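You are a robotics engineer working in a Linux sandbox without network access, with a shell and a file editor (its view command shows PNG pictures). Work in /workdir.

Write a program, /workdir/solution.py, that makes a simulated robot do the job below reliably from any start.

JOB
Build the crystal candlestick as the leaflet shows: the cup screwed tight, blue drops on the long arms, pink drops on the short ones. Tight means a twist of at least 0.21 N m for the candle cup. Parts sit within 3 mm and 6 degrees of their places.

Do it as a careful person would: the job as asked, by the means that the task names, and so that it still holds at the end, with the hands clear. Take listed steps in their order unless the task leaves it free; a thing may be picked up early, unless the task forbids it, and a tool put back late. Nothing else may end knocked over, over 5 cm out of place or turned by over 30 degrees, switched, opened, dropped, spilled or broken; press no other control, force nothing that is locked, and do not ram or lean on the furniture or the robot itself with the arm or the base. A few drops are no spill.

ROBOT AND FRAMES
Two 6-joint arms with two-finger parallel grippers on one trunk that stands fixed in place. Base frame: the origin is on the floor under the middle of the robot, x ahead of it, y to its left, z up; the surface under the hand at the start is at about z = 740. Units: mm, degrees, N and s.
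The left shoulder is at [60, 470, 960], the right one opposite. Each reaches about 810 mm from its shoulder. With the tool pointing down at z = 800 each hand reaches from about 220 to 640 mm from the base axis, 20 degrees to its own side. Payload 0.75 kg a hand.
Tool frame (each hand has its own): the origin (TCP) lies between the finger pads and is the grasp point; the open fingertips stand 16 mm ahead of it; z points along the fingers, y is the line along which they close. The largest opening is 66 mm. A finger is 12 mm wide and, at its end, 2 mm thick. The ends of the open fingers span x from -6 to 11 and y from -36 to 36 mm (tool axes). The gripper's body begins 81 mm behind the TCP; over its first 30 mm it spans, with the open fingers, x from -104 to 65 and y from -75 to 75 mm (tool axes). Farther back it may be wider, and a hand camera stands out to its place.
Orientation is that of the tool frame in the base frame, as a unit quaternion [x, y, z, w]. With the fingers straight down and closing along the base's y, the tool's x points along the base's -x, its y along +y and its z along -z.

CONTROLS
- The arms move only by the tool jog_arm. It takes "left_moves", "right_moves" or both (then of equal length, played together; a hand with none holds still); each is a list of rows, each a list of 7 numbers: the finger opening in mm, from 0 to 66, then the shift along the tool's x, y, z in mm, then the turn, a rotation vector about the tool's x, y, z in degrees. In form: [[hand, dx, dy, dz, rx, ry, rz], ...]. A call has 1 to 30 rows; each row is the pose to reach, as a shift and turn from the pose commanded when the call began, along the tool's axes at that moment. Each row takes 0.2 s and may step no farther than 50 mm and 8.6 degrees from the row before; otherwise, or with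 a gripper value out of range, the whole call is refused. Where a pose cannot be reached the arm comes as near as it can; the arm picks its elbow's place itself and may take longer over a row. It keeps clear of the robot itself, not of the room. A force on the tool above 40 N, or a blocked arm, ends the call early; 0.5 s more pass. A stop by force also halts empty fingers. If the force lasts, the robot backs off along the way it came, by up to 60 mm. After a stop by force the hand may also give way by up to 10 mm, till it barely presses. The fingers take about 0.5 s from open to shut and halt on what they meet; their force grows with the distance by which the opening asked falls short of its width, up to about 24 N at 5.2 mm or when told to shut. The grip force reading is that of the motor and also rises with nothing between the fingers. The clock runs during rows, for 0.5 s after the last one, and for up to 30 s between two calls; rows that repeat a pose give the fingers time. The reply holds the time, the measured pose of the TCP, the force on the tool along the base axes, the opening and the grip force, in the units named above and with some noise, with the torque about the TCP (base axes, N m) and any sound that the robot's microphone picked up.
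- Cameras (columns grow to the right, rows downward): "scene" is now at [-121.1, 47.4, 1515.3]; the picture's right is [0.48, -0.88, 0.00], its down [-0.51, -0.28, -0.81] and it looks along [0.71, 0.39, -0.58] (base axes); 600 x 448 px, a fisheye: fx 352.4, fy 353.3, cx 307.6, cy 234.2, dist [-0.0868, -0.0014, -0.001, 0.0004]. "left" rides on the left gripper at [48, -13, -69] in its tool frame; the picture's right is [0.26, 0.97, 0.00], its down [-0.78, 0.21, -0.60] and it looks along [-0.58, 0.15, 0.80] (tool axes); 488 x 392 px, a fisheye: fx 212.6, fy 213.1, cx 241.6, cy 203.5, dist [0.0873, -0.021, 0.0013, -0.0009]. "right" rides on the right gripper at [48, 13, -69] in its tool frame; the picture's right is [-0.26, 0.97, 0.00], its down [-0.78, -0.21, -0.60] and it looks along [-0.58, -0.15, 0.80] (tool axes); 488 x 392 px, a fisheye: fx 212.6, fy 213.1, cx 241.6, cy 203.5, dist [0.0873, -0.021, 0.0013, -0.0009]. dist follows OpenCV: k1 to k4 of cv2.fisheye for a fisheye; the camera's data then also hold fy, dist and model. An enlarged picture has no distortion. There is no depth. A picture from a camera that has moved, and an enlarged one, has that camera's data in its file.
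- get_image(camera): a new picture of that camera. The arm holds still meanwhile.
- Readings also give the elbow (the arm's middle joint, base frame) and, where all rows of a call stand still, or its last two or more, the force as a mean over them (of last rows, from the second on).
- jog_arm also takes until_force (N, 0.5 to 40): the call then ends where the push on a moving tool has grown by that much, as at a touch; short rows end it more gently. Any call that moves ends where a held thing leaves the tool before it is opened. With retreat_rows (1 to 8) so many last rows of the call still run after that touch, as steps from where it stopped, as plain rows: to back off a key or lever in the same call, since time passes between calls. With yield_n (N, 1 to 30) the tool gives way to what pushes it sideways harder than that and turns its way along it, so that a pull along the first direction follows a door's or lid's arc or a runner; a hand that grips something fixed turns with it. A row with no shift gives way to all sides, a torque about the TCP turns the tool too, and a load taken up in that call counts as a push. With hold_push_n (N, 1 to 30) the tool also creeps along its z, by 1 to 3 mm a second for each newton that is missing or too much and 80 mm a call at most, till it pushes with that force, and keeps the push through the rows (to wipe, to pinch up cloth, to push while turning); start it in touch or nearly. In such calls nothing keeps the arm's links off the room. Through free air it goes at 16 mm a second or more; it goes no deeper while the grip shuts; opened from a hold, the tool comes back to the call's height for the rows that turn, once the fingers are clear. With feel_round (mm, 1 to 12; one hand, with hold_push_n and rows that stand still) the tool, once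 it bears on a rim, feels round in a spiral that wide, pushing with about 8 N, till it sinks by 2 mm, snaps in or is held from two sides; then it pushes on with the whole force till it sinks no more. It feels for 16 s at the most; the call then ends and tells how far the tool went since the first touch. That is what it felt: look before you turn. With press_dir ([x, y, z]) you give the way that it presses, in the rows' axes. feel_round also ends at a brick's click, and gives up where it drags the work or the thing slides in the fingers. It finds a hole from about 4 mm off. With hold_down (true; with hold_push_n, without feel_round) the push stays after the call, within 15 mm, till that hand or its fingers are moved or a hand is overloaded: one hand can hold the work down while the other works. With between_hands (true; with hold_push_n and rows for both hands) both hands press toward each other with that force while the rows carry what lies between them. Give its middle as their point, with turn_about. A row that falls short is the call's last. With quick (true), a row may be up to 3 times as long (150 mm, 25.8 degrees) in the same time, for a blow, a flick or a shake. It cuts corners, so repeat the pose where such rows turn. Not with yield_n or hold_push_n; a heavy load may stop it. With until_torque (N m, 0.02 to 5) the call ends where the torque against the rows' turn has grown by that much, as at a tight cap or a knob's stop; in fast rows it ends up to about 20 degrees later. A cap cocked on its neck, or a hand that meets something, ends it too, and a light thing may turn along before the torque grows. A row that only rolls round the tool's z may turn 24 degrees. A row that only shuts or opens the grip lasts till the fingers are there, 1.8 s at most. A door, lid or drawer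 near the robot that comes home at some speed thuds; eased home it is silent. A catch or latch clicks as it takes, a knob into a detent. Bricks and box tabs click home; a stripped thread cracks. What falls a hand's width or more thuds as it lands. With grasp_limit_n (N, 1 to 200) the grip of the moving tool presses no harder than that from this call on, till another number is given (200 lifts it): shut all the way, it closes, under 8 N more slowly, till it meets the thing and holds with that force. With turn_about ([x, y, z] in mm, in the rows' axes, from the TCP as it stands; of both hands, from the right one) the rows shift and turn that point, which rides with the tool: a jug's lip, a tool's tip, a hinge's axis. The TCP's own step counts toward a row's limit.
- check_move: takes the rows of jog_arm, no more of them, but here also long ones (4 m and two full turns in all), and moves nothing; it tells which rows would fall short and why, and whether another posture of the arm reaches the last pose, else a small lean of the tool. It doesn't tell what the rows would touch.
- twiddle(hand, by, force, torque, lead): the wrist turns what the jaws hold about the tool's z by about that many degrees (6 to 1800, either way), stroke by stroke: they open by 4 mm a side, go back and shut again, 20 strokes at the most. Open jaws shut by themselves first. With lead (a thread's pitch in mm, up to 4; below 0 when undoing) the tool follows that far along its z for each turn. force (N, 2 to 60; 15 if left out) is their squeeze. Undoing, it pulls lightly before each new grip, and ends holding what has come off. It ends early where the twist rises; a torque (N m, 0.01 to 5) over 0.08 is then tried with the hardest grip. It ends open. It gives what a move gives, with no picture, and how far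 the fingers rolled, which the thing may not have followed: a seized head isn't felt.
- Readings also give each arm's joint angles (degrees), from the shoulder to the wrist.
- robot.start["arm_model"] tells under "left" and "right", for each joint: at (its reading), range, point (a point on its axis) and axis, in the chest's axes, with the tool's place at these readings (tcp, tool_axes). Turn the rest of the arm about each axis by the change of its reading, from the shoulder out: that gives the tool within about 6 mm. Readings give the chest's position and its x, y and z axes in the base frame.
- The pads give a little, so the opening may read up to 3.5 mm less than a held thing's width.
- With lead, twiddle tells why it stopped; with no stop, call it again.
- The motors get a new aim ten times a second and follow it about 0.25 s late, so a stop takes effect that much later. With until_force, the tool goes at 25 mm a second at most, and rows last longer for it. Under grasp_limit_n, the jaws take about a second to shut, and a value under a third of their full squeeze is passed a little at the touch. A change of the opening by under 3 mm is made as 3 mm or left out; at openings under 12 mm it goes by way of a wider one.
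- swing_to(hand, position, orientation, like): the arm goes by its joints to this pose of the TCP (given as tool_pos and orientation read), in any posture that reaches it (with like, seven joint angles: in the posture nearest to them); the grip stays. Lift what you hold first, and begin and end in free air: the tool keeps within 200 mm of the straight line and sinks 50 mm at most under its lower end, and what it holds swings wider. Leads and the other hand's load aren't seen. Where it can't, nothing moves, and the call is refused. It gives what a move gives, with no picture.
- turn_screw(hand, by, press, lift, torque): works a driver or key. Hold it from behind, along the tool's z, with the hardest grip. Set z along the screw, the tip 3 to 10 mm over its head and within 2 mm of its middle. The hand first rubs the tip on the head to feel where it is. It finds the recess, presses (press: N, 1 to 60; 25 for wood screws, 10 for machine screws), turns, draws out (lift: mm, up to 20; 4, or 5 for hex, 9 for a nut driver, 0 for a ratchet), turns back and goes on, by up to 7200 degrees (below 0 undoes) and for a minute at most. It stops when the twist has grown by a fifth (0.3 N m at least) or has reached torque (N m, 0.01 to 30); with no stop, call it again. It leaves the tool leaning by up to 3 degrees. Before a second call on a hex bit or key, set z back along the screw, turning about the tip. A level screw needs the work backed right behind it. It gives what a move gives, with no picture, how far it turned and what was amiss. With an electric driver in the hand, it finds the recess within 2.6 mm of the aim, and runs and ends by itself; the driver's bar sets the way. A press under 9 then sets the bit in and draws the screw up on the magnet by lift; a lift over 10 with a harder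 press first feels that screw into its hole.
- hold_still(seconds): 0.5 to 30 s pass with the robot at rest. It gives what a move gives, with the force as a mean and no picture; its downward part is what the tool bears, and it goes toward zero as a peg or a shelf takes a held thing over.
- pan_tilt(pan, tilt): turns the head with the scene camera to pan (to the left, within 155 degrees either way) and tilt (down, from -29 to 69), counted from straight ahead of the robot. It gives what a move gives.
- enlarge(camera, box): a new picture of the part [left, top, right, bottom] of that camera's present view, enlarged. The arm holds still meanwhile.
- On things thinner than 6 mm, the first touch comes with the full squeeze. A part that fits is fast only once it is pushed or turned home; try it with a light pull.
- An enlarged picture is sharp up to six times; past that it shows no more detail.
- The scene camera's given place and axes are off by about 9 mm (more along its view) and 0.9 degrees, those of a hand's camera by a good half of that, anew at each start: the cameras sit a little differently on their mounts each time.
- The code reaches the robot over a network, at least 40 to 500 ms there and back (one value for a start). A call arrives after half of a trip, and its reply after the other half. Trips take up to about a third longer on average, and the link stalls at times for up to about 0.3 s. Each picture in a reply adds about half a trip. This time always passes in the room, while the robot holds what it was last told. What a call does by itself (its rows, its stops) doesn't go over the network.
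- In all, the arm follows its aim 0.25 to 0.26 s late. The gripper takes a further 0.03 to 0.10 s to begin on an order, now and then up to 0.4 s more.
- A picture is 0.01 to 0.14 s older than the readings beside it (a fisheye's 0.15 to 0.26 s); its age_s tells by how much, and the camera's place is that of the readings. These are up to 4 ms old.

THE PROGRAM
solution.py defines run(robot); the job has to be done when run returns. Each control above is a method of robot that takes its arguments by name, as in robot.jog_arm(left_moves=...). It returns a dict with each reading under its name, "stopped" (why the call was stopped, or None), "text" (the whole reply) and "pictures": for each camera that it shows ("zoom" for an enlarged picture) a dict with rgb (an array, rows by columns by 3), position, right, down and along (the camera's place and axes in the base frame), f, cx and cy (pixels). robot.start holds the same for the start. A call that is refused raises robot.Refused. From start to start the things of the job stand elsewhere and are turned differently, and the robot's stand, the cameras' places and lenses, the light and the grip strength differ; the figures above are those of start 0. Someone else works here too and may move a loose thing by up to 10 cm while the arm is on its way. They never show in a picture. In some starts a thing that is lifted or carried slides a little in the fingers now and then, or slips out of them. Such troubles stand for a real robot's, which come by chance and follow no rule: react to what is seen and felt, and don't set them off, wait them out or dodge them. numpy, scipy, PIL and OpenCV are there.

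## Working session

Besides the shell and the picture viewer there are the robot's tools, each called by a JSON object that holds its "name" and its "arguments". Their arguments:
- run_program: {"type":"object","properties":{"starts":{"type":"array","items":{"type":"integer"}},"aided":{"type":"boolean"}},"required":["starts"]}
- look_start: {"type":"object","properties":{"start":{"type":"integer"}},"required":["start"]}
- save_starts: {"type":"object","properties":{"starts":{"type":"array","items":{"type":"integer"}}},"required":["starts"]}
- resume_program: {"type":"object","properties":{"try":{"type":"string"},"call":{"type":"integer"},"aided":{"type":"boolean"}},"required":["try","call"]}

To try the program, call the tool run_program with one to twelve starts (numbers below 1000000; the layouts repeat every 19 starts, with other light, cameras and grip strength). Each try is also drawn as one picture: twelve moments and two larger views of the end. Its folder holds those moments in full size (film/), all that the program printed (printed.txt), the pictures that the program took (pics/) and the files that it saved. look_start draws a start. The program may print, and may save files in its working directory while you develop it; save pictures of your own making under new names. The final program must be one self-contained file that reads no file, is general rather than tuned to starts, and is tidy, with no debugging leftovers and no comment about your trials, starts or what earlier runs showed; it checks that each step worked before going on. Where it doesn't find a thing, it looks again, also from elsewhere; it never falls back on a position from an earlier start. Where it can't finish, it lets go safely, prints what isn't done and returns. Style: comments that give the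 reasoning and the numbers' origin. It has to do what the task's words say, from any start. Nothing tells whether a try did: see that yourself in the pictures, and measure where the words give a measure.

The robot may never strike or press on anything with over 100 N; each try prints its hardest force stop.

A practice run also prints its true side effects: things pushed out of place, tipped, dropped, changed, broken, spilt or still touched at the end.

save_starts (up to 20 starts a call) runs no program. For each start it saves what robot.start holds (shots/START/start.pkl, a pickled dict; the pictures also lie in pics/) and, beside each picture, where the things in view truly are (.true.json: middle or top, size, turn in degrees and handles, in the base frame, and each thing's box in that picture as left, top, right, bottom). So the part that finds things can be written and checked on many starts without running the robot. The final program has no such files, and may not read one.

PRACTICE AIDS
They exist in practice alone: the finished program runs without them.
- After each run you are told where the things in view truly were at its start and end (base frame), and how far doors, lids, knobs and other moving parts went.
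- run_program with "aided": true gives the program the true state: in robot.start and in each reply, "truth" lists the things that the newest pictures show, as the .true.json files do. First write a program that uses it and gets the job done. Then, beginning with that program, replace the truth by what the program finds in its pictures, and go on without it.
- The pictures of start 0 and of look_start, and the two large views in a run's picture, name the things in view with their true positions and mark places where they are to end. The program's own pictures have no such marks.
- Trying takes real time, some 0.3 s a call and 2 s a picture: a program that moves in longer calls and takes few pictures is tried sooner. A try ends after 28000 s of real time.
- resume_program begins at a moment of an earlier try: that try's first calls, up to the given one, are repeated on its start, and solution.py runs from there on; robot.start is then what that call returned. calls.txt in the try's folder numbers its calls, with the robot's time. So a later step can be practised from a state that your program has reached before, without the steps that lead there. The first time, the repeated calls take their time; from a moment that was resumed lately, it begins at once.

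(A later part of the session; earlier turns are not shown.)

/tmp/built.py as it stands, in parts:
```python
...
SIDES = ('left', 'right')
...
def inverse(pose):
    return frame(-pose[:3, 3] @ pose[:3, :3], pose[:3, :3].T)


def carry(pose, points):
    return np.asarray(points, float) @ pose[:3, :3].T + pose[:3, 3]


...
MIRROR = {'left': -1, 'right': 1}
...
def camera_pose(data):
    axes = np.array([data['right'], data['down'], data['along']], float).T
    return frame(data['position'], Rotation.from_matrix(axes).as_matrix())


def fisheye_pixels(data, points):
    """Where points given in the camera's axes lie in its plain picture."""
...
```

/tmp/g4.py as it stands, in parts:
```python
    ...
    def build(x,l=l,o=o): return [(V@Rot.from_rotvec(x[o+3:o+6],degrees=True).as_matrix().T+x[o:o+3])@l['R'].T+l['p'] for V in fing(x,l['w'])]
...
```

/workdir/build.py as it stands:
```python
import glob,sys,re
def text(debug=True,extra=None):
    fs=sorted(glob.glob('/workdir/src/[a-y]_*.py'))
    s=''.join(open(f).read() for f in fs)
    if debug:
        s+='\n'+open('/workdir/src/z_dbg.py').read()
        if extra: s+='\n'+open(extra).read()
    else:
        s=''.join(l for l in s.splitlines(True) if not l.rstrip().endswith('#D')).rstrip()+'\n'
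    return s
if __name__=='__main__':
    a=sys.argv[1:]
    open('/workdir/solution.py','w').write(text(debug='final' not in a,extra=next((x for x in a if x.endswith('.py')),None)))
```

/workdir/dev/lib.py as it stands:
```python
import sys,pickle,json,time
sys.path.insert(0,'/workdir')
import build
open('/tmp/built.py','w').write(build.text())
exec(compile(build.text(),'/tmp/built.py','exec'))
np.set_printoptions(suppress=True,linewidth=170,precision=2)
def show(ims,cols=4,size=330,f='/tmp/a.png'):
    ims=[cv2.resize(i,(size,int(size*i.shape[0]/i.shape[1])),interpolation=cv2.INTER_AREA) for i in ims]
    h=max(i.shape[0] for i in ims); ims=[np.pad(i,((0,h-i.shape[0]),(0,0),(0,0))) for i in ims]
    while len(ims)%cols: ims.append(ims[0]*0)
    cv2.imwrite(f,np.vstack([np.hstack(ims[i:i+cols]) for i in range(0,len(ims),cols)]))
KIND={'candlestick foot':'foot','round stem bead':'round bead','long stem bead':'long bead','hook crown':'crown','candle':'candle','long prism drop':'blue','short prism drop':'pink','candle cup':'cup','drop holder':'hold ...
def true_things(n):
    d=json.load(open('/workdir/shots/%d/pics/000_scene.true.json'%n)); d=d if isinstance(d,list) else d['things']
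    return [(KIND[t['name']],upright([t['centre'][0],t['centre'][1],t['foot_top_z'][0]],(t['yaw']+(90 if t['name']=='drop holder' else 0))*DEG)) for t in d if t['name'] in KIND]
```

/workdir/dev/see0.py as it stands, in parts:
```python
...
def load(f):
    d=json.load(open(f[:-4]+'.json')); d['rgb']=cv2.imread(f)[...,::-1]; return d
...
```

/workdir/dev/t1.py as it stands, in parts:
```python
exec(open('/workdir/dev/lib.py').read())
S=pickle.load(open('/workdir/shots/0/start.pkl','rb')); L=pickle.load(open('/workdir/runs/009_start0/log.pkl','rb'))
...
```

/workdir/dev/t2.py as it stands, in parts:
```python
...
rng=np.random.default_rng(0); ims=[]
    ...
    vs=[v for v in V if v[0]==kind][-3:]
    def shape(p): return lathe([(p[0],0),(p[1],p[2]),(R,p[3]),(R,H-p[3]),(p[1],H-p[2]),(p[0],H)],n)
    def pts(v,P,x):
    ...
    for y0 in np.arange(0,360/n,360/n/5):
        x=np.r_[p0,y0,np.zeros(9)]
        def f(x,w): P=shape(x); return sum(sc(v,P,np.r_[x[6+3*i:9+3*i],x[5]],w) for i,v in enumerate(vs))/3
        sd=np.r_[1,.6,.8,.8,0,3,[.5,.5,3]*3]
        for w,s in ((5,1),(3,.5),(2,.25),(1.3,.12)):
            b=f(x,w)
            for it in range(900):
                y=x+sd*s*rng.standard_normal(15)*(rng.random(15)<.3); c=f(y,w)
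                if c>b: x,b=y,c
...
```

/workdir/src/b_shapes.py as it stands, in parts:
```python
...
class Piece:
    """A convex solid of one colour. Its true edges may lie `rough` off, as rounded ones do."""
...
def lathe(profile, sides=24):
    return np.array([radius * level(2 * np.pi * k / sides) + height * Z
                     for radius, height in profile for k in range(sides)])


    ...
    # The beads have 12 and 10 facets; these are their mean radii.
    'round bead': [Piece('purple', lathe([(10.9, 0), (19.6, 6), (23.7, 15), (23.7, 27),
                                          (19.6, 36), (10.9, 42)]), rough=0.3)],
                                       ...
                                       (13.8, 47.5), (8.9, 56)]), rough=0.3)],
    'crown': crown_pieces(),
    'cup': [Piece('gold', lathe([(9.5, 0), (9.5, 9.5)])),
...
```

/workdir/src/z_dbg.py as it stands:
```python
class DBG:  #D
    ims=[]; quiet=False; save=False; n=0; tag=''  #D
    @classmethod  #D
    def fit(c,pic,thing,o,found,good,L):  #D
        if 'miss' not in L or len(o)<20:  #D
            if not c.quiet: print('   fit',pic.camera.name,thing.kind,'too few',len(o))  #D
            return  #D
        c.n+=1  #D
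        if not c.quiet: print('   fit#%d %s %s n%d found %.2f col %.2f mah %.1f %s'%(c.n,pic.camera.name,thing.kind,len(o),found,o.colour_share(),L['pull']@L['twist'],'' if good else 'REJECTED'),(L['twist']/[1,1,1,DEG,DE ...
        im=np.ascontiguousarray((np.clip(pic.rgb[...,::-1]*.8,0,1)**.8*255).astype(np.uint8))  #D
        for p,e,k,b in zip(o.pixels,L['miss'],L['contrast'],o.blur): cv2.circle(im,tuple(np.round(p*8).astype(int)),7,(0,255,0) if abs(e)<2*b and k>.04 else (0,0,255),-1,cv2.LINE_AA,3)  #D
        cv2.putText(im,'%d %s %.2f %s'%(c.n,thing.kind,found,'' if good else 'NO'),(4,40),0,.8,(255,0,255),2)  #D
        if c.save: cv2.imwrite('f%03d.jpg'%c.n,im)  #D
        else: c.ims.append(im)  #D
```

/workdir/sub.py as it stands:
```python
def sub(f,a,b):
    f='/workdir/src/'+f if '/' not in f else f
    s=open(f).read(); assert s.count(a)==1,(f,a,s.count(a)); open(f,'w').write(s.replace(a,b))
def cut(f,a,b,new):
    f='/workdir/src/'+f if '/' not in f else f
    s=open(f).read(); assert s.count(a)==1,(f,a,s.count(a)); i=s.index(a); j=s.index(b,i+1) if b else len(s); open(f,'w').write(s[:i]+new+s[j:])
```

View /tmp/a.png

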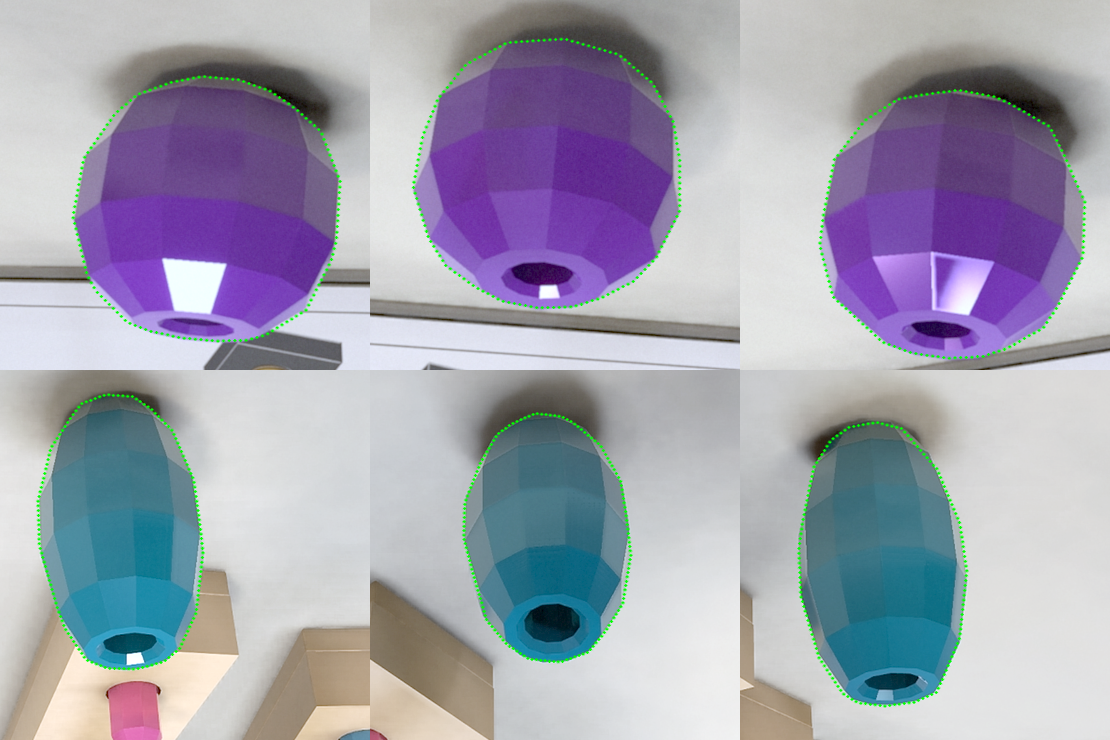

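```bash
cd /workdir && python3 - <<'E'
s=open('dev/t2.py').read()
s=s.replace("(R,H-p[3]),(p[1],H-p[2]),(p[0],H)]","(R,H-p[18]),(p[16],H-p[17]),(p[15],H)]").replace("x=np.r_[p0,y0,np.zeros(9)]","x=np.r_[p0,y0,np.zeros(9),p0[:4]]").replace("[.5,.5,3]*3]","[.5,.5,3]*3,1,.6,.8,.8]").replace("normal(15)*(rng.random(15)<.3)","normal(19)*(rng.random(19)<.25)").replace("range(900)","range(1500)")
open('dev/t2.py','w').write(s)
E
python3 dev/t2.py | tail -6
```

```text
round bead 0.546 [13.71 20.05  5.05 15.01 24.   -4.5   0.27 -0.57 -2.2  -0.07 -0.43  1.96 -0.4  -0.02  3.17 12.   19.92  6.2  15.54]
round bead 0.545 [14.09 20.24  5.05 14.8  24.   25.33  0.25 -0.4  -1.7  -0.1  -0.28  2.13 -0.41  0.17  3.49 11.77 19.9   6.18 15.56]
round bead 0.545 [13.35 19.9   5.11 15.14 24.   25.17  0.37 -0.74 -2.63 -0.08 -0.58  2.05 -0.34 -0.2   3.06 12.28 19.97  6.12 15.65]
long bead 0.53 [10.16 13.87  7.27 22.47 17.   41.33 -0.2  -0.04  2.32  0.42  0.26  4.79  0.17 -0.15  2.73  9.48 13.83  8.5  23.2 ]
long bead 0.526 [11.26 12.39  9.91 21.17 17.    9.2  -0.01  0.02  2.09  0.66  0.45  5.95  0.03 -0.35  2.52  9.48 13.62  7.53 20.88]
long bead 0.518 [11.56  9.87  6.87 20.82 17.    5.65 -0.17  0.51  1.89  0.49  1.05  5.54  0.16  0.22  2.05  8.74 13.55  8.11 23.99]
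```

```bash
cd /workdir && python3 - <<'E'
from sub import *
cut('b_shapes.py',"    'round bead': [Piece","    'crown': crown","""    'round bead': [Piece('purple', lathe([(13.3, 0), (19.8, 5.1), (23.7, 15), (23.7, 26.5),
                                          (19.7, 35.8), (11.9, 42)]), rough=0.3)],
    'long bead': [Piece('teal', lathe([(9.6, 0), (13.7, 7.6), (16.7, 22.5), (16.7, 33),
                                       (13.6, 47.5), (9.3, 56)]), rough=0.3)],
""")
E
cat > dev/x_survey.py <<'E'
import pickle
def run(robot):
    out={}
    robot.pan_tilt(pan=0,tilt=45)
    for s in SIDES:
        r=robot.swing_to(hand=s,position=[300,-520*MIRROR[s],1060],orientation=[0,1,0,0])
    out['r']=r; out['start']=robot.start
    out['tiles']=[robot.enlarge(camera='scene',box=b) for b in ([110,175,310,375],[280,175,480,375])]
    out['scene']=robot.get_image(camera='scene')
    pickle.dump(out,open('sv.pkl','wb'))
E
python3 build.py dev/x_survey.py
```

```text
(no output)
```

{"name": "run_program", "arguments": {"starts": [0,1,2,3,4,5,6,7,8,9], "aided": true}}

```text
start 0: the program ran to its end; ended at 6 s after 6 calls; force stops 0; side effects: none; picture: runs/010_start0/film.png
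truly, at the start (base frame, mm): candlestick foot middle [538.0, -27.0, 817.0], turned 3.0 degrees; round stem bead middle [622.0, 87.0, 761.0], turned 54.0 degrees; long stem bead middle [372.0, -216.0, 768.0], turned 149.0 degrees; hook crown middle [496.0, 295.0, 748.0], turned 131.0 degrees; candle middle [405.0, 39.0, 775.0], turned 180.0 degrees; long prism drop middle [497.0, -128.0, 789.0], turned -1.0 degrees; long prism drop middle [543.0, -128.0, 789.0], turned -1.0 degrees; long prism drop middle [589.0, -129.0, 789.0], turned -1.0 degrees; long prism drop middle [635.0, -130.0, 789.0], turned -1.0 degrees; short prism drop middle [458.0, -205.0, 778.0], turned -9.0 degrees; short prism drop middle [504.0, -212.0, 778.0], turned -9.0 degrees; short prism drop middle [549.0, -219.0, 778.0], turned -9.0 degrees; short prism drop middle [595.0, -226.0, 778.0], turned -9.0 degrees; candle cup middle [462.0, 65.0, 755.0], turned -160.0 degrees; drop holder middle [527.0, -215.0, 753.0], turned -99.0 degrees; drop holder middle [566.0, -129.0, 753.0], turned -91.0 degrees
truly, at the end (base frame, mm): candlestick foot middle [538.0, -27.0, 817.0], turned 3.0 degrees; round stem bead middle [622.0, 87.0, 761.0], turned 54.0 degrees; long stem bead middle [372.0, -216.0, 768.0], turned 149.0 degrees; hook crown middle [496.0, 295.0, 748.0], turned 131.0 degrees; candle middle [405.0, 39.0, 775.0], turned 180.0 degrees; long prism drop middle [497.0, -128.0, 789.0], turned -1.0 degrees; long prism drop middle [543.0, -128.0, 789.0], turned -1.0 degrees; long prism drop middle [589.0, -129.0, 789.0], turned -1.0 degrees; long prism drop middle [635.0, -130.0, 789.0], turned -1.0 degrees; short prism drop middle [458.0, -205.0, 778.0], turned -9.0 degrees; short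 prism drop middle [504.0, -212.0, 778.0], turned -9.0 degrees; short prism drop middle [549.0, -219.0, 778.0], turned -9.0 degrees; short prism drop middle [595.0, -226.0, 778.0], turned -9.0 degrees; candle cup middle [462.0, 65.0, 755.0], turned -160.0 degrees

start 1: the program ran to its end; ended at 6 s after 6 calls; force stops 0; side effects: none; picture: runs/010_start1/film.png
truly, at the start (base frame, mm): candlestick foot middle [500.0, -65.0, 817.0], turned 158.0 degrees; round stem bead middle [296.0, 148.0, 761.0], turned -83.0 degrees; long stem bead middle [625.0, -138.0, 768.0], turned -105.0 degrees; hook crown middle [516.0, 168.0, 748.0], turned -60.0 degrees; candle middle [371.0, 23.0, 775.0], turned -159.0 degrees; long prism drop middle [378.0, -181.0, 789.0], turned -4.0 degrees; long prism drop middle [424.0, -184.0, 789.0], turned -4.0 degrees; long prism drop middle [470.0, -187.0, 789.0], turned -4.0 degrees; long prism drop middle [516.0, -189.0, 789.0], turned -4.0 degrees; short prism drop middle [432.0, -317.0, 778.0], turned 16.0 degrees; short prism drop middle [476.0, -304.0, 778.0], turned 16.0 degrees; short prism drop middle [520.0, -291.0, 778.0], turned 16.0 degrees; short prism drop middle [564.0, -278.0, 778.0], turned 16.0 degrees; candle cup middle [386.0, -52.0, 755.0], turned -15.0 degrees; drop holder middle [447.0, -185.0, 753.0], turned -94.0 degrees; drop holder middle [498.0, -298.0, 753.0], turned -74.0 degrees
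truly, at the end (base frame, mm): candlestick foot middle [500.0, -65.0, 817.0], turned 158.0 degrees; round stem bead middle [296.0, 148.0, 761.0], turned -83.0 degrees; long stem bead middle [625.0, -138.0, 768.0], turned -105.0 degrees; hook crown middle [516.0, 168.0, 748.0], turned -60.0 degrees; candle middle [371.0, 23.0, 775.0], turned -159.0 degrees; long prism drop middle [378.0, -181.0, 789.0], turned -4.0 degrees; long prism drop middle [424.0, -184.0, 789.0], turned -4.0 degrees; long prism drop middle [470.0, -187.0, 789.0], turned -4.0 degrees; long prism drop middle [516.0, -189.0, 789.0], turned -4.0 degrees; short prism drop middle [432.0, -317.0, 778.0], turned 16.0 degrees; short prism drop middle [476.0, -304.0, 778.0], turned 16.0 degrees; short prism drop middle [520.0, -291.0, 778.0], turned 16.0 degrees; short prism drop middle [564.0, -278.0, 778.0], turned 16.0 degrees; candle cup middle [386.0, -52.0, 755.0], turned -15.0 degrees; drop holder middle [498.0, -298.0, 753.0], turned -74.0 degrees

start 2: the program ran to its end; ended at 7 s after 6 calls; force stops 0; side effects: none; picture: runs/010_start2/film.png
truly, at the start (base frame, mm): candlestick foot middle [331.0, 77.0, 817.0], turned -104.0 degrees; round stem bead middle [207.0, 259.0, 761.0], turned 124.0 degrees; long stem bead middle [465.0, 127.0, 768.0], turned -99.0 degrees; hook crown middle [416.0, 412.0, 748.0], turned 162.0 degrees; candle middle [504.0, -12.0, 775.0], turned -14.0 degrees; long prism drop middle [286.0, -47.0, 789.0], turned 3.0 degrees; long prism drop middle [332.0, -45.0, 789.0], turned 3.0 degrees; long prism drop middle [378.0, -43.0, 789.0], turned 3.0 degrees; long prism drop middle [424.0, -40.0, 789.0], turned 3.0 degrees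; short prism drop middle [312.0, -143.0, 778.0], turned -13.0 degrees; short prism drop middle [357.0, -153.0, 778.0], turned -13.0 degrees; short prism drop middle [401.0, -164.0, 778.0], turned -13.0 degrees; short prism drop middle [446.0, -175.0, 778.0], turned -13.0 degrees; candle cup middle [415.0, 203.0, 755.0], turned -48.0 degrees; drop holder middle [355.0, -44.0, 753.0], turned -87.0 degrees; drop holder middle [379.0, -159.0, 753.0], turned -103.0 degrees
truly, at the end (base frame, mm): candlestick foot middle [331.0, 77.0, 817.0], turned -104.0 degrees; round stem bead middle [207.0, 259.0, 761.0], turned 124.0 degrees; long stem bead middle [465.0, 127.0, 768.0], turned -99.0 degrees; hook crown middle [416.0, 412.0, 748.0], turned 162.0 degrees; candle middle [504.0, -12.0, 775.0], turned -14.0 degrees; long prism drop middle [286.0, -47.0, 789.0], turned 3.0 degrees; long prism drop middle [332.0, -45.0, 789.0], turned 3.0 degrees; long prism drop middle [378.0, -43.0, 789.0], turned 3.0 degrees; long prism drop middle [424.0, -40.0, 789.0], turned 3.0 degrees; short prism drop middle [312.0, -143.0, 778.0], turned -13.0 degrees; short prism drop middle [357.0, -153.0, 778.0], turned -13.0 degrees; short prism drop middle [401.0, -164.0, 778.0], turned -13.0 degrees; short prism drop middle [446.0, -175.0, 778.0], turned -13.0 degrees; candle cup middle [415.0, 203.0, 755.0], turned -48.0 degrees; sample sign middle [600.0, 418.0, 757.0], turned -84.0 degrees

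start 3: the program ran to its end; ended at 8 s after 6 calls; force stops 0; side effects: none; picture: runs/010_start3/film.png
truly, at the start (base frame, mm): candlestick foot middle [469.0, 10.0, 817.0], turned -93.0 degrees; round stem bead middle [582.0, -11.0, 761.0], turned -121.0 degrees; long stem bead middle [499.0, -339.0, 768.0], turned 83.0 degrees; hook crown middle [463.0, 250.0, 748.0], turned 167.0 degrees; candle middle [346.0, -32.0, 775.0], turned 165.0 degrees; long prism drop middle [314.0, -106.0, 789.0], turned -10.0 degrees; long prism drop middle [359.0, -114.0, 789.0], turned -10.0 degrees; long prism drop middle [405.0, -122.0, 789.0], turned -10.0 degrees; long prism drop middle [450.0, -130.0, 789.0], turned -10.0 degrees; short prism drop middle [427.0, -209.0, 778.0], turned -8.0 degrees; short prism drop middle [473.0, -216.0, 778.0], turned -8.0 degrees; short prism drop middle [519.0, -222.0, 778.0], turned -8.0 degrees; short prism drop middle [564.0, -229.0, 778.0], turned -8.0 degrees; candle cup middle [599.0, -98.0, 755.0], turned -108.0 degrees; drop holder middle [382.0, -118.0, 753.0], turned -100.0 degrees; drop holder middle [496.0, -219.0, 753.0], turned -98.0 degrees
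truly, at the end (base frame, mm): candlestick foot middle [469.0, 10.0, 817.0], turned -93.0 degrees; round stem bead middle [582.0, -11.0, 761.0], turned -121.0 degrees; long stem bead middle [499.0, -339.0, 768.0], turned 83.0 degrees; hook crown middle [463.0, 250.0, 748.0], turned 167.0 degrees; candle middle [346.0, -32.0, 775.0], turned 165.0 degrees; long prism drop middle [314.0, -106.0, 789.0], turned -10.0 degrees; long prism drop middle [359.0, -114.0, 789.0], turned -10.0 degrees; long prism drop middle [405.0, -122.0, 789.0], turned -10.0 degrees; long prism drop middle [450.0, -130.0, 789.0], turned -10.0 degrees; short prism drop middle [427.0, -209.0, 778.0], turned -8.0 degrees; short prism drop middle [473.0, -216.0, 778.0], turned -8.0 degrees; short prism drop middle [519.0, -222.0, 778.0], turned -8.0 degrees; short prism drop middle [564.0, -229.0, 778.0], turned -8.0 degrees; candle cup middle [599.0, -98.0, 755.0], turned -108.0 degrees

start 4: the program ran to its end; ended at 8 s after 6 calls; force stops 0; side effects: none; picture: runs/010_start4/film.png
truly, at the start (base frame, mm): candlestick foot middle [350.0, 0.0, 817.0], turned 79.0 degrees; round stem bead middle [298.0, 157.0, 761.0], turned -14.0 degrees; long stem bead middle [390.0, 118.0, 768.0], turned 117.0 degrees; hook crown middle [526.0, 115.0, 748.0], turned -96.0 degrees; candle middle [560.0, -15.0, 775.0], turned 91.0 degrees; long prism drop middle [460.0, -112.0, 789.0], turned 1.0 degrees; long prism drop middle [506.0, -111.0, 789.0], turned 1.0 degrees; long prism drop middle [552.0, -110.0, 789.0], turned 1.0 degrees; short prism drop middle [427.0, -213.0, 778.0], turned -13.0 degrees; short prism drop middle [472.0, -223.0, 778.0], turned -13.0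 degrees; short prism drop middle [516.0, -234.0, 778.0], turned -13.0 degrees; short prism drop middle [561.0, -245.0, 778.0], turned -13.0 degrees; candle cup middle [482.0, -14.0, 755.0], turned 64.0 degrees; drop holder middle [494.0, -229.0, 753.0], turned -103.0 degrees; drop holder middle [529.0, -111.0, 753.0], turned -89.0 degrees; sample sign middle [650.0, 268.0, 757.0], turned -84.0 degrees
truly, at the end (base frame, mm): candlestick foot middle [350.0, 0.0, 817.0], turned 79.0 degrees; round stem bead middle [298.0, 157.0, 761.0], turned -14.0 degrees; long stem bead middle [390.0, 118.0, 768.0], turned 117.0 degrees; hook crown middle [526.0, 115.0, 748.0], turned -96.0 degrees; candle middle [560.0, -15.0, 775.0], turned 91.0 degrees; long prism drop middle [460.0, -112.0, 789.0], turned 1.0 degrees; long prism drop middle [506.0, -111.0, 789.0], turned 1.0 degrees; long prism drop middle [552.0, -110.0, 789.0], turned 1.0 degrees; long prism drop middle [598.0, -110.0, 789.0], turned 1.0 degrees; short prism drop middle [427.0, -213.0, 778.0], turned -13.0 degrees; short prism drop middle [472.0, -223.0, 778.0], turned -13.0 degrees; short prism drop middle [516.0, -234.0, 778.0], turned -13.0 degrees; short prism drop middle [561.0, -245.0, 778.0], turned -13.0 degrees; candle cup middle [482.0, -14.0, 755.0], turned 64.0 degrees

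start 5: the program ran to its end; ended at 6 s after 6 calls; force stops 0; side effects: none; picture: runs/010_start5/film.png
truly, at the start (base frame, mm): candlestick foot middle [550.0, 22.0, 817.0], turned 178.0 degrees; round stem bead middle [314.0, 107.0, 761.0], turned 152.0 degrees; long stem bead middle [572.0, -76.0, 768.0], turned -78.0 degrees; hook crown middle [465.0, 279.0, 748.0], turned 156.0 degrees; candle middle [355.0, -187.0, 775.0], turned 172.0 degrees; long prism drop middle [305.0, -111.0, 789.0], turned 28.0 degrees; long prism drop middle [346.0, -90.0, 789.0], turned 28.0 degrees; long prism drop middle [387.0, -68.0, 789.0], turned 28.0 degrees; long prism drop middle [427.0, -47.0, 789.0], turned 28.0 degrees; short prism drop middle [431.0, -284.0, 778.0], turned 22.0 degrees; short prism drop middle [473.0, -266.0, 778.0], turned 22.0 degrees; short prism drop middle [516.0, -249.0, 778.0], turned 22.0 degrees; short prism drop middle [558.0, -232.0, 778.0], turned 22.0 degrees; candle cup middle [428.0, 34.0, 755.0], turned 89.0 degrees; drop holder middle [366.0, -79.0, 753.0], turned -62.0 degrees; drop holder middle [495.0, -258.0, 753.0], turned -68.0 degrees
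truly, at the end (base frame, mm): candlestick foot middle [550.0, 22.0, 817.0], turned 178.0 degrees; round stem bead middle [314.0, 107.0, 761.0], turned 152.0 degrees; long stem bead middle [572.0, -76.0, 768.0], turned -78.0 degrees; hook crown middle [465.0, 279.0, 748.0], turned 156.0 degrees; candle middle [355.0, -187.0, 775.0], turned 172.0 degrees; long prism drop middle [305.0, -111.0, 789.0], turned 28.0 degrees; long prism drop middle [346.0, -90.0, 789.0], turned 28.0 degrees; long prism drop middle [387.0, -68.0, 789.0], turned 28.0 degrees; long prism drop middle [427.0, -47.0, 789.0], turned 28.0 degrees; short prism drop middle [431.0, -284.0, 778.0], turned 22.0 degrees; short prism drop middle [473.0, -266.0, 778.0], turned 22.0 degrees; short prism drop middle [516.0, -249.0, 778.0], turned 22.0 degrees; short prism drop middle [558.0, -232.0, 778.0], turned 22.0 degrees; candle cup middle [428.0, 34.0, 755.0], turned 89.0 degrees; drop holder middle [495.0, -258.0, 753.0], turned -68.0 degrees

start 6: the program ran to its end; ended at 5 s after 6 calls; force stops 0; side effects: none; picture: runs/010_start6/film.png
truly, at the start (base frame, mm): candlestick foot middle [444.0, 65.0, 817.0], turned 82.0 degrees; round stem bead middle [317.0, 161.0, 761.0], turned 4.0 degrees; long stem bead middle [294.0, -294.0, 768.0], turned -91.0 degrees; hook crown middle [505.0, 289.0, 748.0], turned -67.0 degrees; candle middle [455.0, -36.0, 775.0], turned -22.0 degrees; long prism drop middle [330.0, -128.0, 789.0], turned 9.0 degrees; long prism drop middle [375.0, -121.0, 789.0], turned 9.0 degrees; long prism drop middle [421.0, -115.0, 789.0], turned 9.0 degrees; long prism drop middle [466.0, -108.0, 789.0], turned 9.0 degrees; short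 prism drop middle [367.0, -206.0, 778.0], turned -11.0 degrees; short prism drop middle [412.0, -215.0, 778.0], turned -11.0 degrees; short prism drop middle [457.0, -224.0, 778.0], turned -11.0 degrees; short prism drop middle [502.0, -233.0, 778.0], turned -11.0 degrees; candle cup middle [290.0, -21.0, 755.0], turned -50.0 degrees; drop holder middle [435.0, -219.0, 753.0], turned -101.0 degrees; drop holder middle [398.0, -118.0, 753.0], turned -81.0 degrees
truly, at the end (base frame, mm): candlestick foot middle [444.0, 65.0, 817.0], turned 82.0 degrees; round stem bead middle [317.0, 161.0, 761.0], turned 4.0 degrees; long stem bead middle [294.0, -294.0, 768.0], turned -91.0 degrees; hook crown middle [505.0, 289.0, 748.0], turned -67.0 degrees; candle middle [455.0, -36.0, 775.0], turned -22.0 degrees; long prism drop middle [330.0, -128.0, 789.0], turned 9.0 degrees; long prism drop middle [375.0, -121.0, 789.0], turned 9.0 degrees; long prism drop middle [421.0, -115.0, 789.0], turned 9.0 degrees; long prism drop middle [466.0, -108.0, 789.0], turned 9.0 degrees; short prism drop middle [367.0, -206.0, 778.0], turned -11.0 degrees; short prism drop middle [412.0, -215.0, 778.0], turned -11.0 degrees; short prism drop middle [457.0, -224.0, 778.0], turned -11.0 degrees; short prism drop middle [502.0, -233.0, 778.0], turned -11.0 degrees; candle cup middle [290.0, -21.0, 755.0], turned -50.0 degrees; drop holder middle [435.0, -219.0, 753.0], turned -101.0 degrees

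start 7: the program ran to its end; ended at 8 s after 6 calls; force stops 0; side effects: none; picture: runs/010_start7/film.png
truly, at the start (base frame, mm): candlestick foot middle [554.0, 59.0, 817.0], turned -110.0 degrees; round stem bead middle [302.0, 259.0, 761.0], turned -116.0 degrees; long stem bead middle [326.0, -194.0, 768.0], turned -122.0 degrees; hook crown middle [459.0, 283.0, 748.0], turned 98.0 degrees; candle middle [331.0, 121.0, 775.0], turned -80.0 degrees; long prism drop middle [313.0, 3.0, 789.0], turned -26.0 degrees; long prism drop middle [354.0, -17.0, 789.0], turned -26.0 degrees; long prism drop middle [395.0, -37.0, 789.0], turned -26.0 degrees; long prism drop middle [436.0, -58.0, 789.0], turned -26.0 degrees; short prism drop middle [424.0, -229.0, 778.0], turned 11.0 degrees; short prism drop middle [470.0, -221.0, 778.0], turned 11.0 degrees; short prism drop middle [515.0, -212.0, 778.0], turned 11.0 degrees; short prism drop middle [560.0, -203.0, 778.0], turned 11.0 degrees; candle cup middle [406.0, 84.0, 755.0], turned -9.0 degrees; drop holder middle [374.0, -27.0, 753.0], turned -116.0 degrees; drop holder middle [492.0, -216.0, 753.0], turned -79.0 degrees
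truly, at the end (base frame, mm): candlestick foot middle [554.0, 59.0, 817.0], turned -110.0 degrees; round stem bead middle [302.0, 259.0, 761.0], turned -116.0 degrees; long stem bead middle [326.0, -194.0, 768.0], turned -122.0 degrees; hook crown middle [459.0, 283.0, 748.0], turned 98.0 degrees; candle middle [331.0, 121.0, 775.0], turned -80.0 degrees; long prism drop middle [313.0, 3.0, 789.0], turned -26.0 degrees; long prism drop middle [354.0, -17.0, 789.0], turned -26.0 degrees; long prism drop middle [395.0, -37.0, 789.0], turned -26.0 degrees; long prism drop middle [436.0, -58.0, 789.0], turned -26.0 degrees; short prism drop middle [424.0, -229.0, 778.0], turned 11.0 degrees; short prism drop middle [470.0, -221.0, 778.0], turned 11.0 degrees; short prism drop middle [515.0, -212.0, 778.0], turned 11.0 degrees; short prism drop middle [560.0, -203.0, 778.0], turned 11.0 degrees; candle cup middle [406.0, 84.0, 755.0], turned -9.0 degrees

start 8: the program ran to its end; ended at 9 s after 6 calls; force stops 0; side effects: none; picture: runs/010_start8/film.png
truly, at the start (base frame, mm): candlestick foot middle [399.0, 54.0, 817.0], turned 1.0 degrees; round stem bead middle [397.0, 224.0, 761.0], turned -103.0 degrees; long stem bead middle [527.0, 25.0, 768.0], turned -26.0 degrees; hook crown middle [562.0, 246.0, 748.0], turned 82.0 degrees; candle middle [611.0, 93.0, 775.0], turned 73.0 degrees; long prism drop middle [503.0, -92.0, 789.0], turned -2.0 degrees; long prism drop middle [549.0, -93.0, 789.0], turned -2.0 degrees; long prism drop middle [595.0, -95.0, 789.0], turned -2.0 degrees; long prism drop middle [641.0, -97.0, 789.0], turned -2.0 degrees; short prism drop middle [309.0, -233.0, 778.0], turned -17.0 degrees;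 short prism drop middle [353.0, -246.0, 778.0], turned -17.0 degrees; short prism drop middle [397.0, -260.0, 778.0], turned -17.0 degrees; short prism drop middle [441.0, -273.0, 778.0], turned -17.0 degrees; candle cup middle [324.0, -145.0, 755.0], turned 102.0 degrees; drop holder middle [375.0, -253.0, 753.0], turned -107.0 degrees; drop holder middle [572.0, -94.0, 753.0], turned -92.0 degrees
truly, at the end (base frame, mm): candlestick foot middle [399.0, 54.0, 817.0], turned 1.0 degrees; round stem bead middle [397.0, 224.0, 761.0], turned -103.0 degrees; long stem bead middle [527.0, 25.0, 768.0], turned -26.0 degrees; hook crown middle [562.0, 246.0, 748.0], turned 82.0 degrees; candle middle [611.0, 93.0, 775.0], turned 73.0 degrees; long prism drop middle [503.0, -92.0, 789.0], turned -2.0 degrees; long prism drop middle [549.0, -93.0, 789.0], turned -2.0 degrees; long prism drop middle [595.0, -95.0, 789.0], turned -2.0 degrees; long prism drop middle [641.0, -97.0, 789.0], turned -2.0 degrees; short prism drop middle [309.0, -233.0, 778.0], turned -17.0 degrees; short prism drop middle [353.0, -246.0, 778.0], turned -17.0 degrees; short prism drop middle [397.0, -260.0, 778.0], turned -17.0 degrees; short prism drop middle [441.0, -273.0, 778.0], turned -17.0 degrees; candle cup middle [324.0, -145.0, 755.0], turned 102.0 degrees; drop holder middle [375.0, -253.0, 753.0], turned -107.0 degrees

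start 9: the program ran to its end; ended at 7 s after 6 calls; force stops 0; side effects: none; picture: runs/010_start9/film.png
truly, at the start (base frame, mm): candlestick foot middle [525.0, -2.0, 817.0], turned 157.0 degrees; round stem bead middle [346.0, 54.0, 761.0], turned -131.0 degrees; long stem bead middle [632.0, -129.0, 768.0], turned 3.0 degrees; hook crown middle [533.0, 240.0, 748.0], turned 23.0 degrees; candle middle [368.0, -76.0, 775.0], turned 72.0 degrees; long prism drop middle [467.0, -192.0, 789.0], turned -7.0 degrees; long prism drop middle [513.0, -197.0, 789.0], turned -7.0 degrees; long prism drop middle [559.0, -202.0, 789.0], turned -7.0 degrees; long prism drop middle [604.0, -207.0, 789.0], turned -7.0 degrees; short prism drop middle [333.0, -298.0, 778.0], turned 10.0 degrees; short prism drop middle [378.0, -290.0, 778.0], turned 10.0 degrees; short prism drop middle [424.0, -282.0, 778.0], turned 10.0 degrees; short prism drop middle [469.0, -275.0, 778.0], turned 10.0 degrees; candle cup middle [313.0, -49.0, 755.0], turned 166.0 degrees; drop holder middle [401.0, -286.0, 753.0], turned -80.0 degrees; drop holder middle [536.0, -199.0, 753.0], turned -97.0 degrees
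truly, at the end (base frame, mm): candlestick foot middle [525.0, -2.0, 817.0], turned 157.0 degrees; round stem bead middle [346.0, 54.0, 761.0], turned -131.0 degrees; long stem bead middle [632.0, -129.0, 768.0], turned 3.0 degrees; hook crown middle [533.0, 240.0, 748.0], turned 23.0 degrees; candle middle [368.0, -76.0, 775.0], turned 72.0 degrees; long prism drop middle [467.0, -192.0, 789.0], turned -7.0 degrees; long prism drop middle [513.0, -197.0, 789.0], turned -7.0 degrees; long prism drop middle [559.0, -202.0, 789.0], turned -7.0 degrees; long prism drop middle [604.0, -207.0, 789.0], turned -7.0 degrees; short prism drop middle [333.0, -298.0, 778.0], turned 10.0 degrees; short prism drop middle [378.0, -290.0, 778.0], turned 10.0 degrees; short prism drop middle [424.0, -282.0, 778.0], turned 10.0 degrees; short prism drop middle [469.0, -275.0, 778.0], turned 10.0 degrees; candle cup middle [313.0, -49.0, 755.0], turned 166.0 degrees; drop holder middle [401.0, -286.0, 753.0], turned -80.0 degrees
```

```bash
cd /workdir && python3 - <<'E'
exec(open('/workdir/dev/lib.py').read())
ims=[]
for n in range(1,10):
    d=pickle.load(open('runs/010_start%d/sv.pkl'%n,'rb')); t=[x['pictures']['zoom'] for x in d['tiles']]
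    if n==1: print([(x['f'],x['cx'],x['cy'],x['rgb'].shape) for x in t])
    f=560; out=np.zeros((400,680,3),np.uint8)
    for x in t:
        s=f/x['f']; M=np.array([[s,0,360-s*x['cx']],[0,s,130-s*x['cy']]]); cv2.warpAffine(x['rgb'][...,::-1].copy(),M,(680,400),out,cv2.INTER_AREA,cv2.BORDER_TRANSPARENT)
    cv2.putText(out,str(n),(10,390),0,1,(0,255,255),2); ims.append(out)
show(ims,3,500)
E
```

```text
[(830.0, 593.9, 170.8, (600, 600, 3)), (881.2, 74.2, 169.5, (600, 600, 3))]
```

View /tmp/a.png

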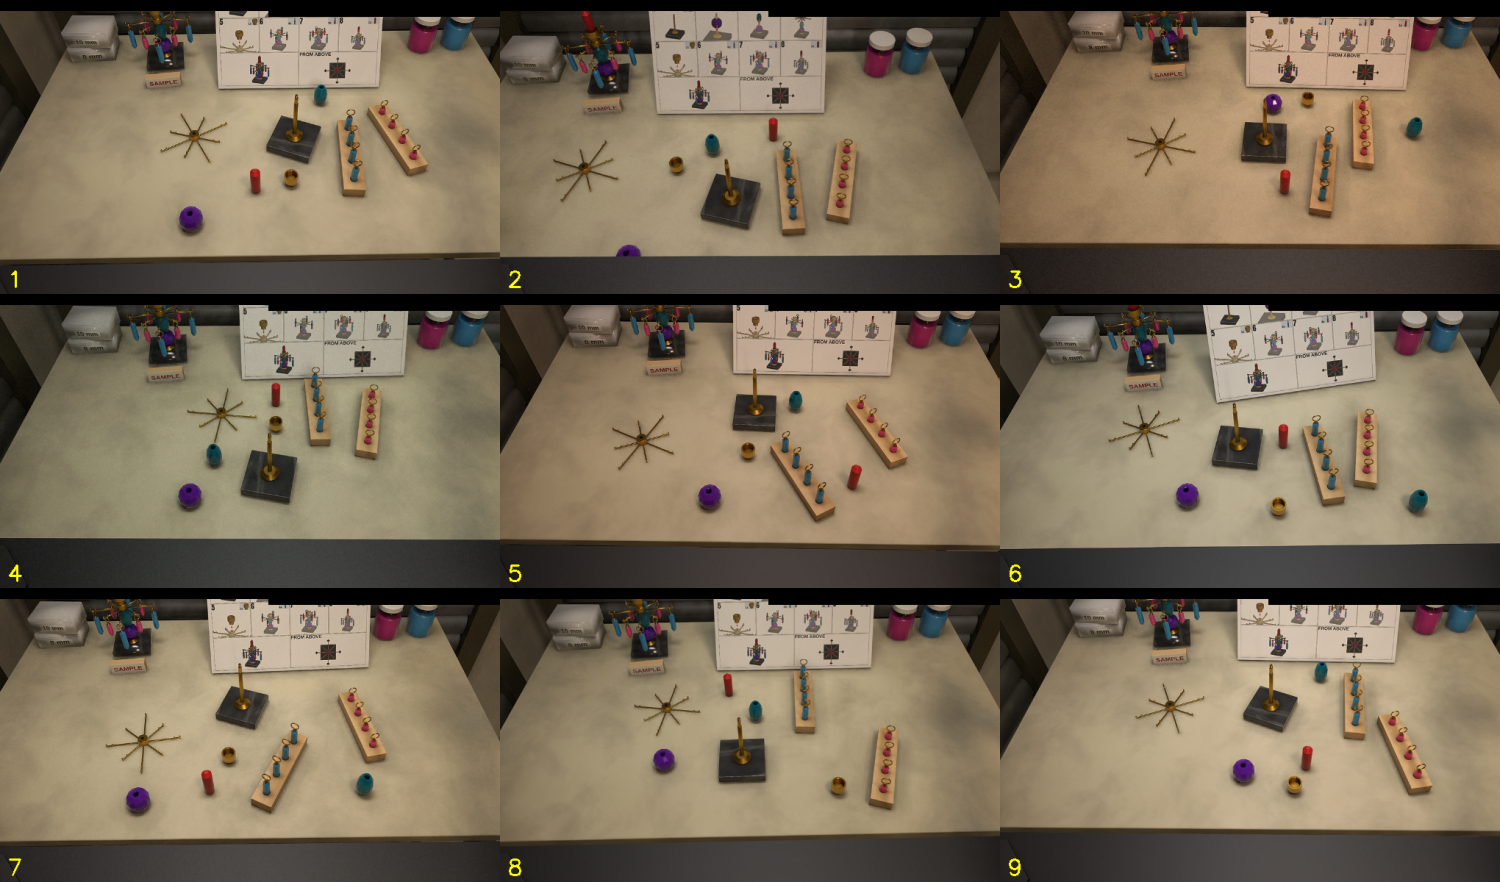

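```bash
cd /workdir && python3 - <<'E'
exec(open('/workdir/dev/lib.py').read())
ims=[]
for n,cam in ((2,'left'),(2,'right'),(0,'right'),(4,'left')):
    S=pickle.load(open('shots/%d/start.pkl'%n,'rb')); d=S['pictures'][cam]; print(n,cam,d['position'])
    im=np.ascontiguousarray(((d['rgb'][...,::-1]/255.)**.6*255).astype(np.uint8))
    for (x,z),c in (((197,830),(0,0,255)),((170,890),(0,255,0)),((225,770),(255,0,0))):
        P=np.array([[x,y,z] for y in np.arange(-500,500,25)]); u=fisheye_pixels(d,carry(inverse(camera_pose(d)),P))
        for p in u: cv2.circle(im,tuple(np.round(p).astype(int)),1,c,-1)
    ims.append(im[:200])
show(ims,2,640)
for n in (1,2,3,4):
    d=pickle.load(open('runs/010_start%d/sv.pkl'%n,'rb'))['tiles'][0]['pictures']['zoom']; T=camera_pose(d); col=d['rgb'][:,500:560].astype(float).mean((1,2)); 
    r=[k for k in range(400,598) if col[k]-col[k+2]>6]; v=T[:3,:3]@[(530-d['cx'])/d['f'],(max(r)+1-d['cy'])/d['f'],1]; print(n,T[:3,3]+v*(740-T[2,3])/v[2])
E
```

```text
2 left [ 351.3  258.6 1095.4]
2 right [ 289.5  -91.9 1058.3]
0 right [ 266.9 -148.6 1102.8]
4 left [ 287.1   97.5 1057.5]
1 [206.32  58.78 740.  ]
2 [217.1   59.81 740.  ]
3 [241.66  61.47 740.  ]
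4 [237.59  59.85 740.  ]
```

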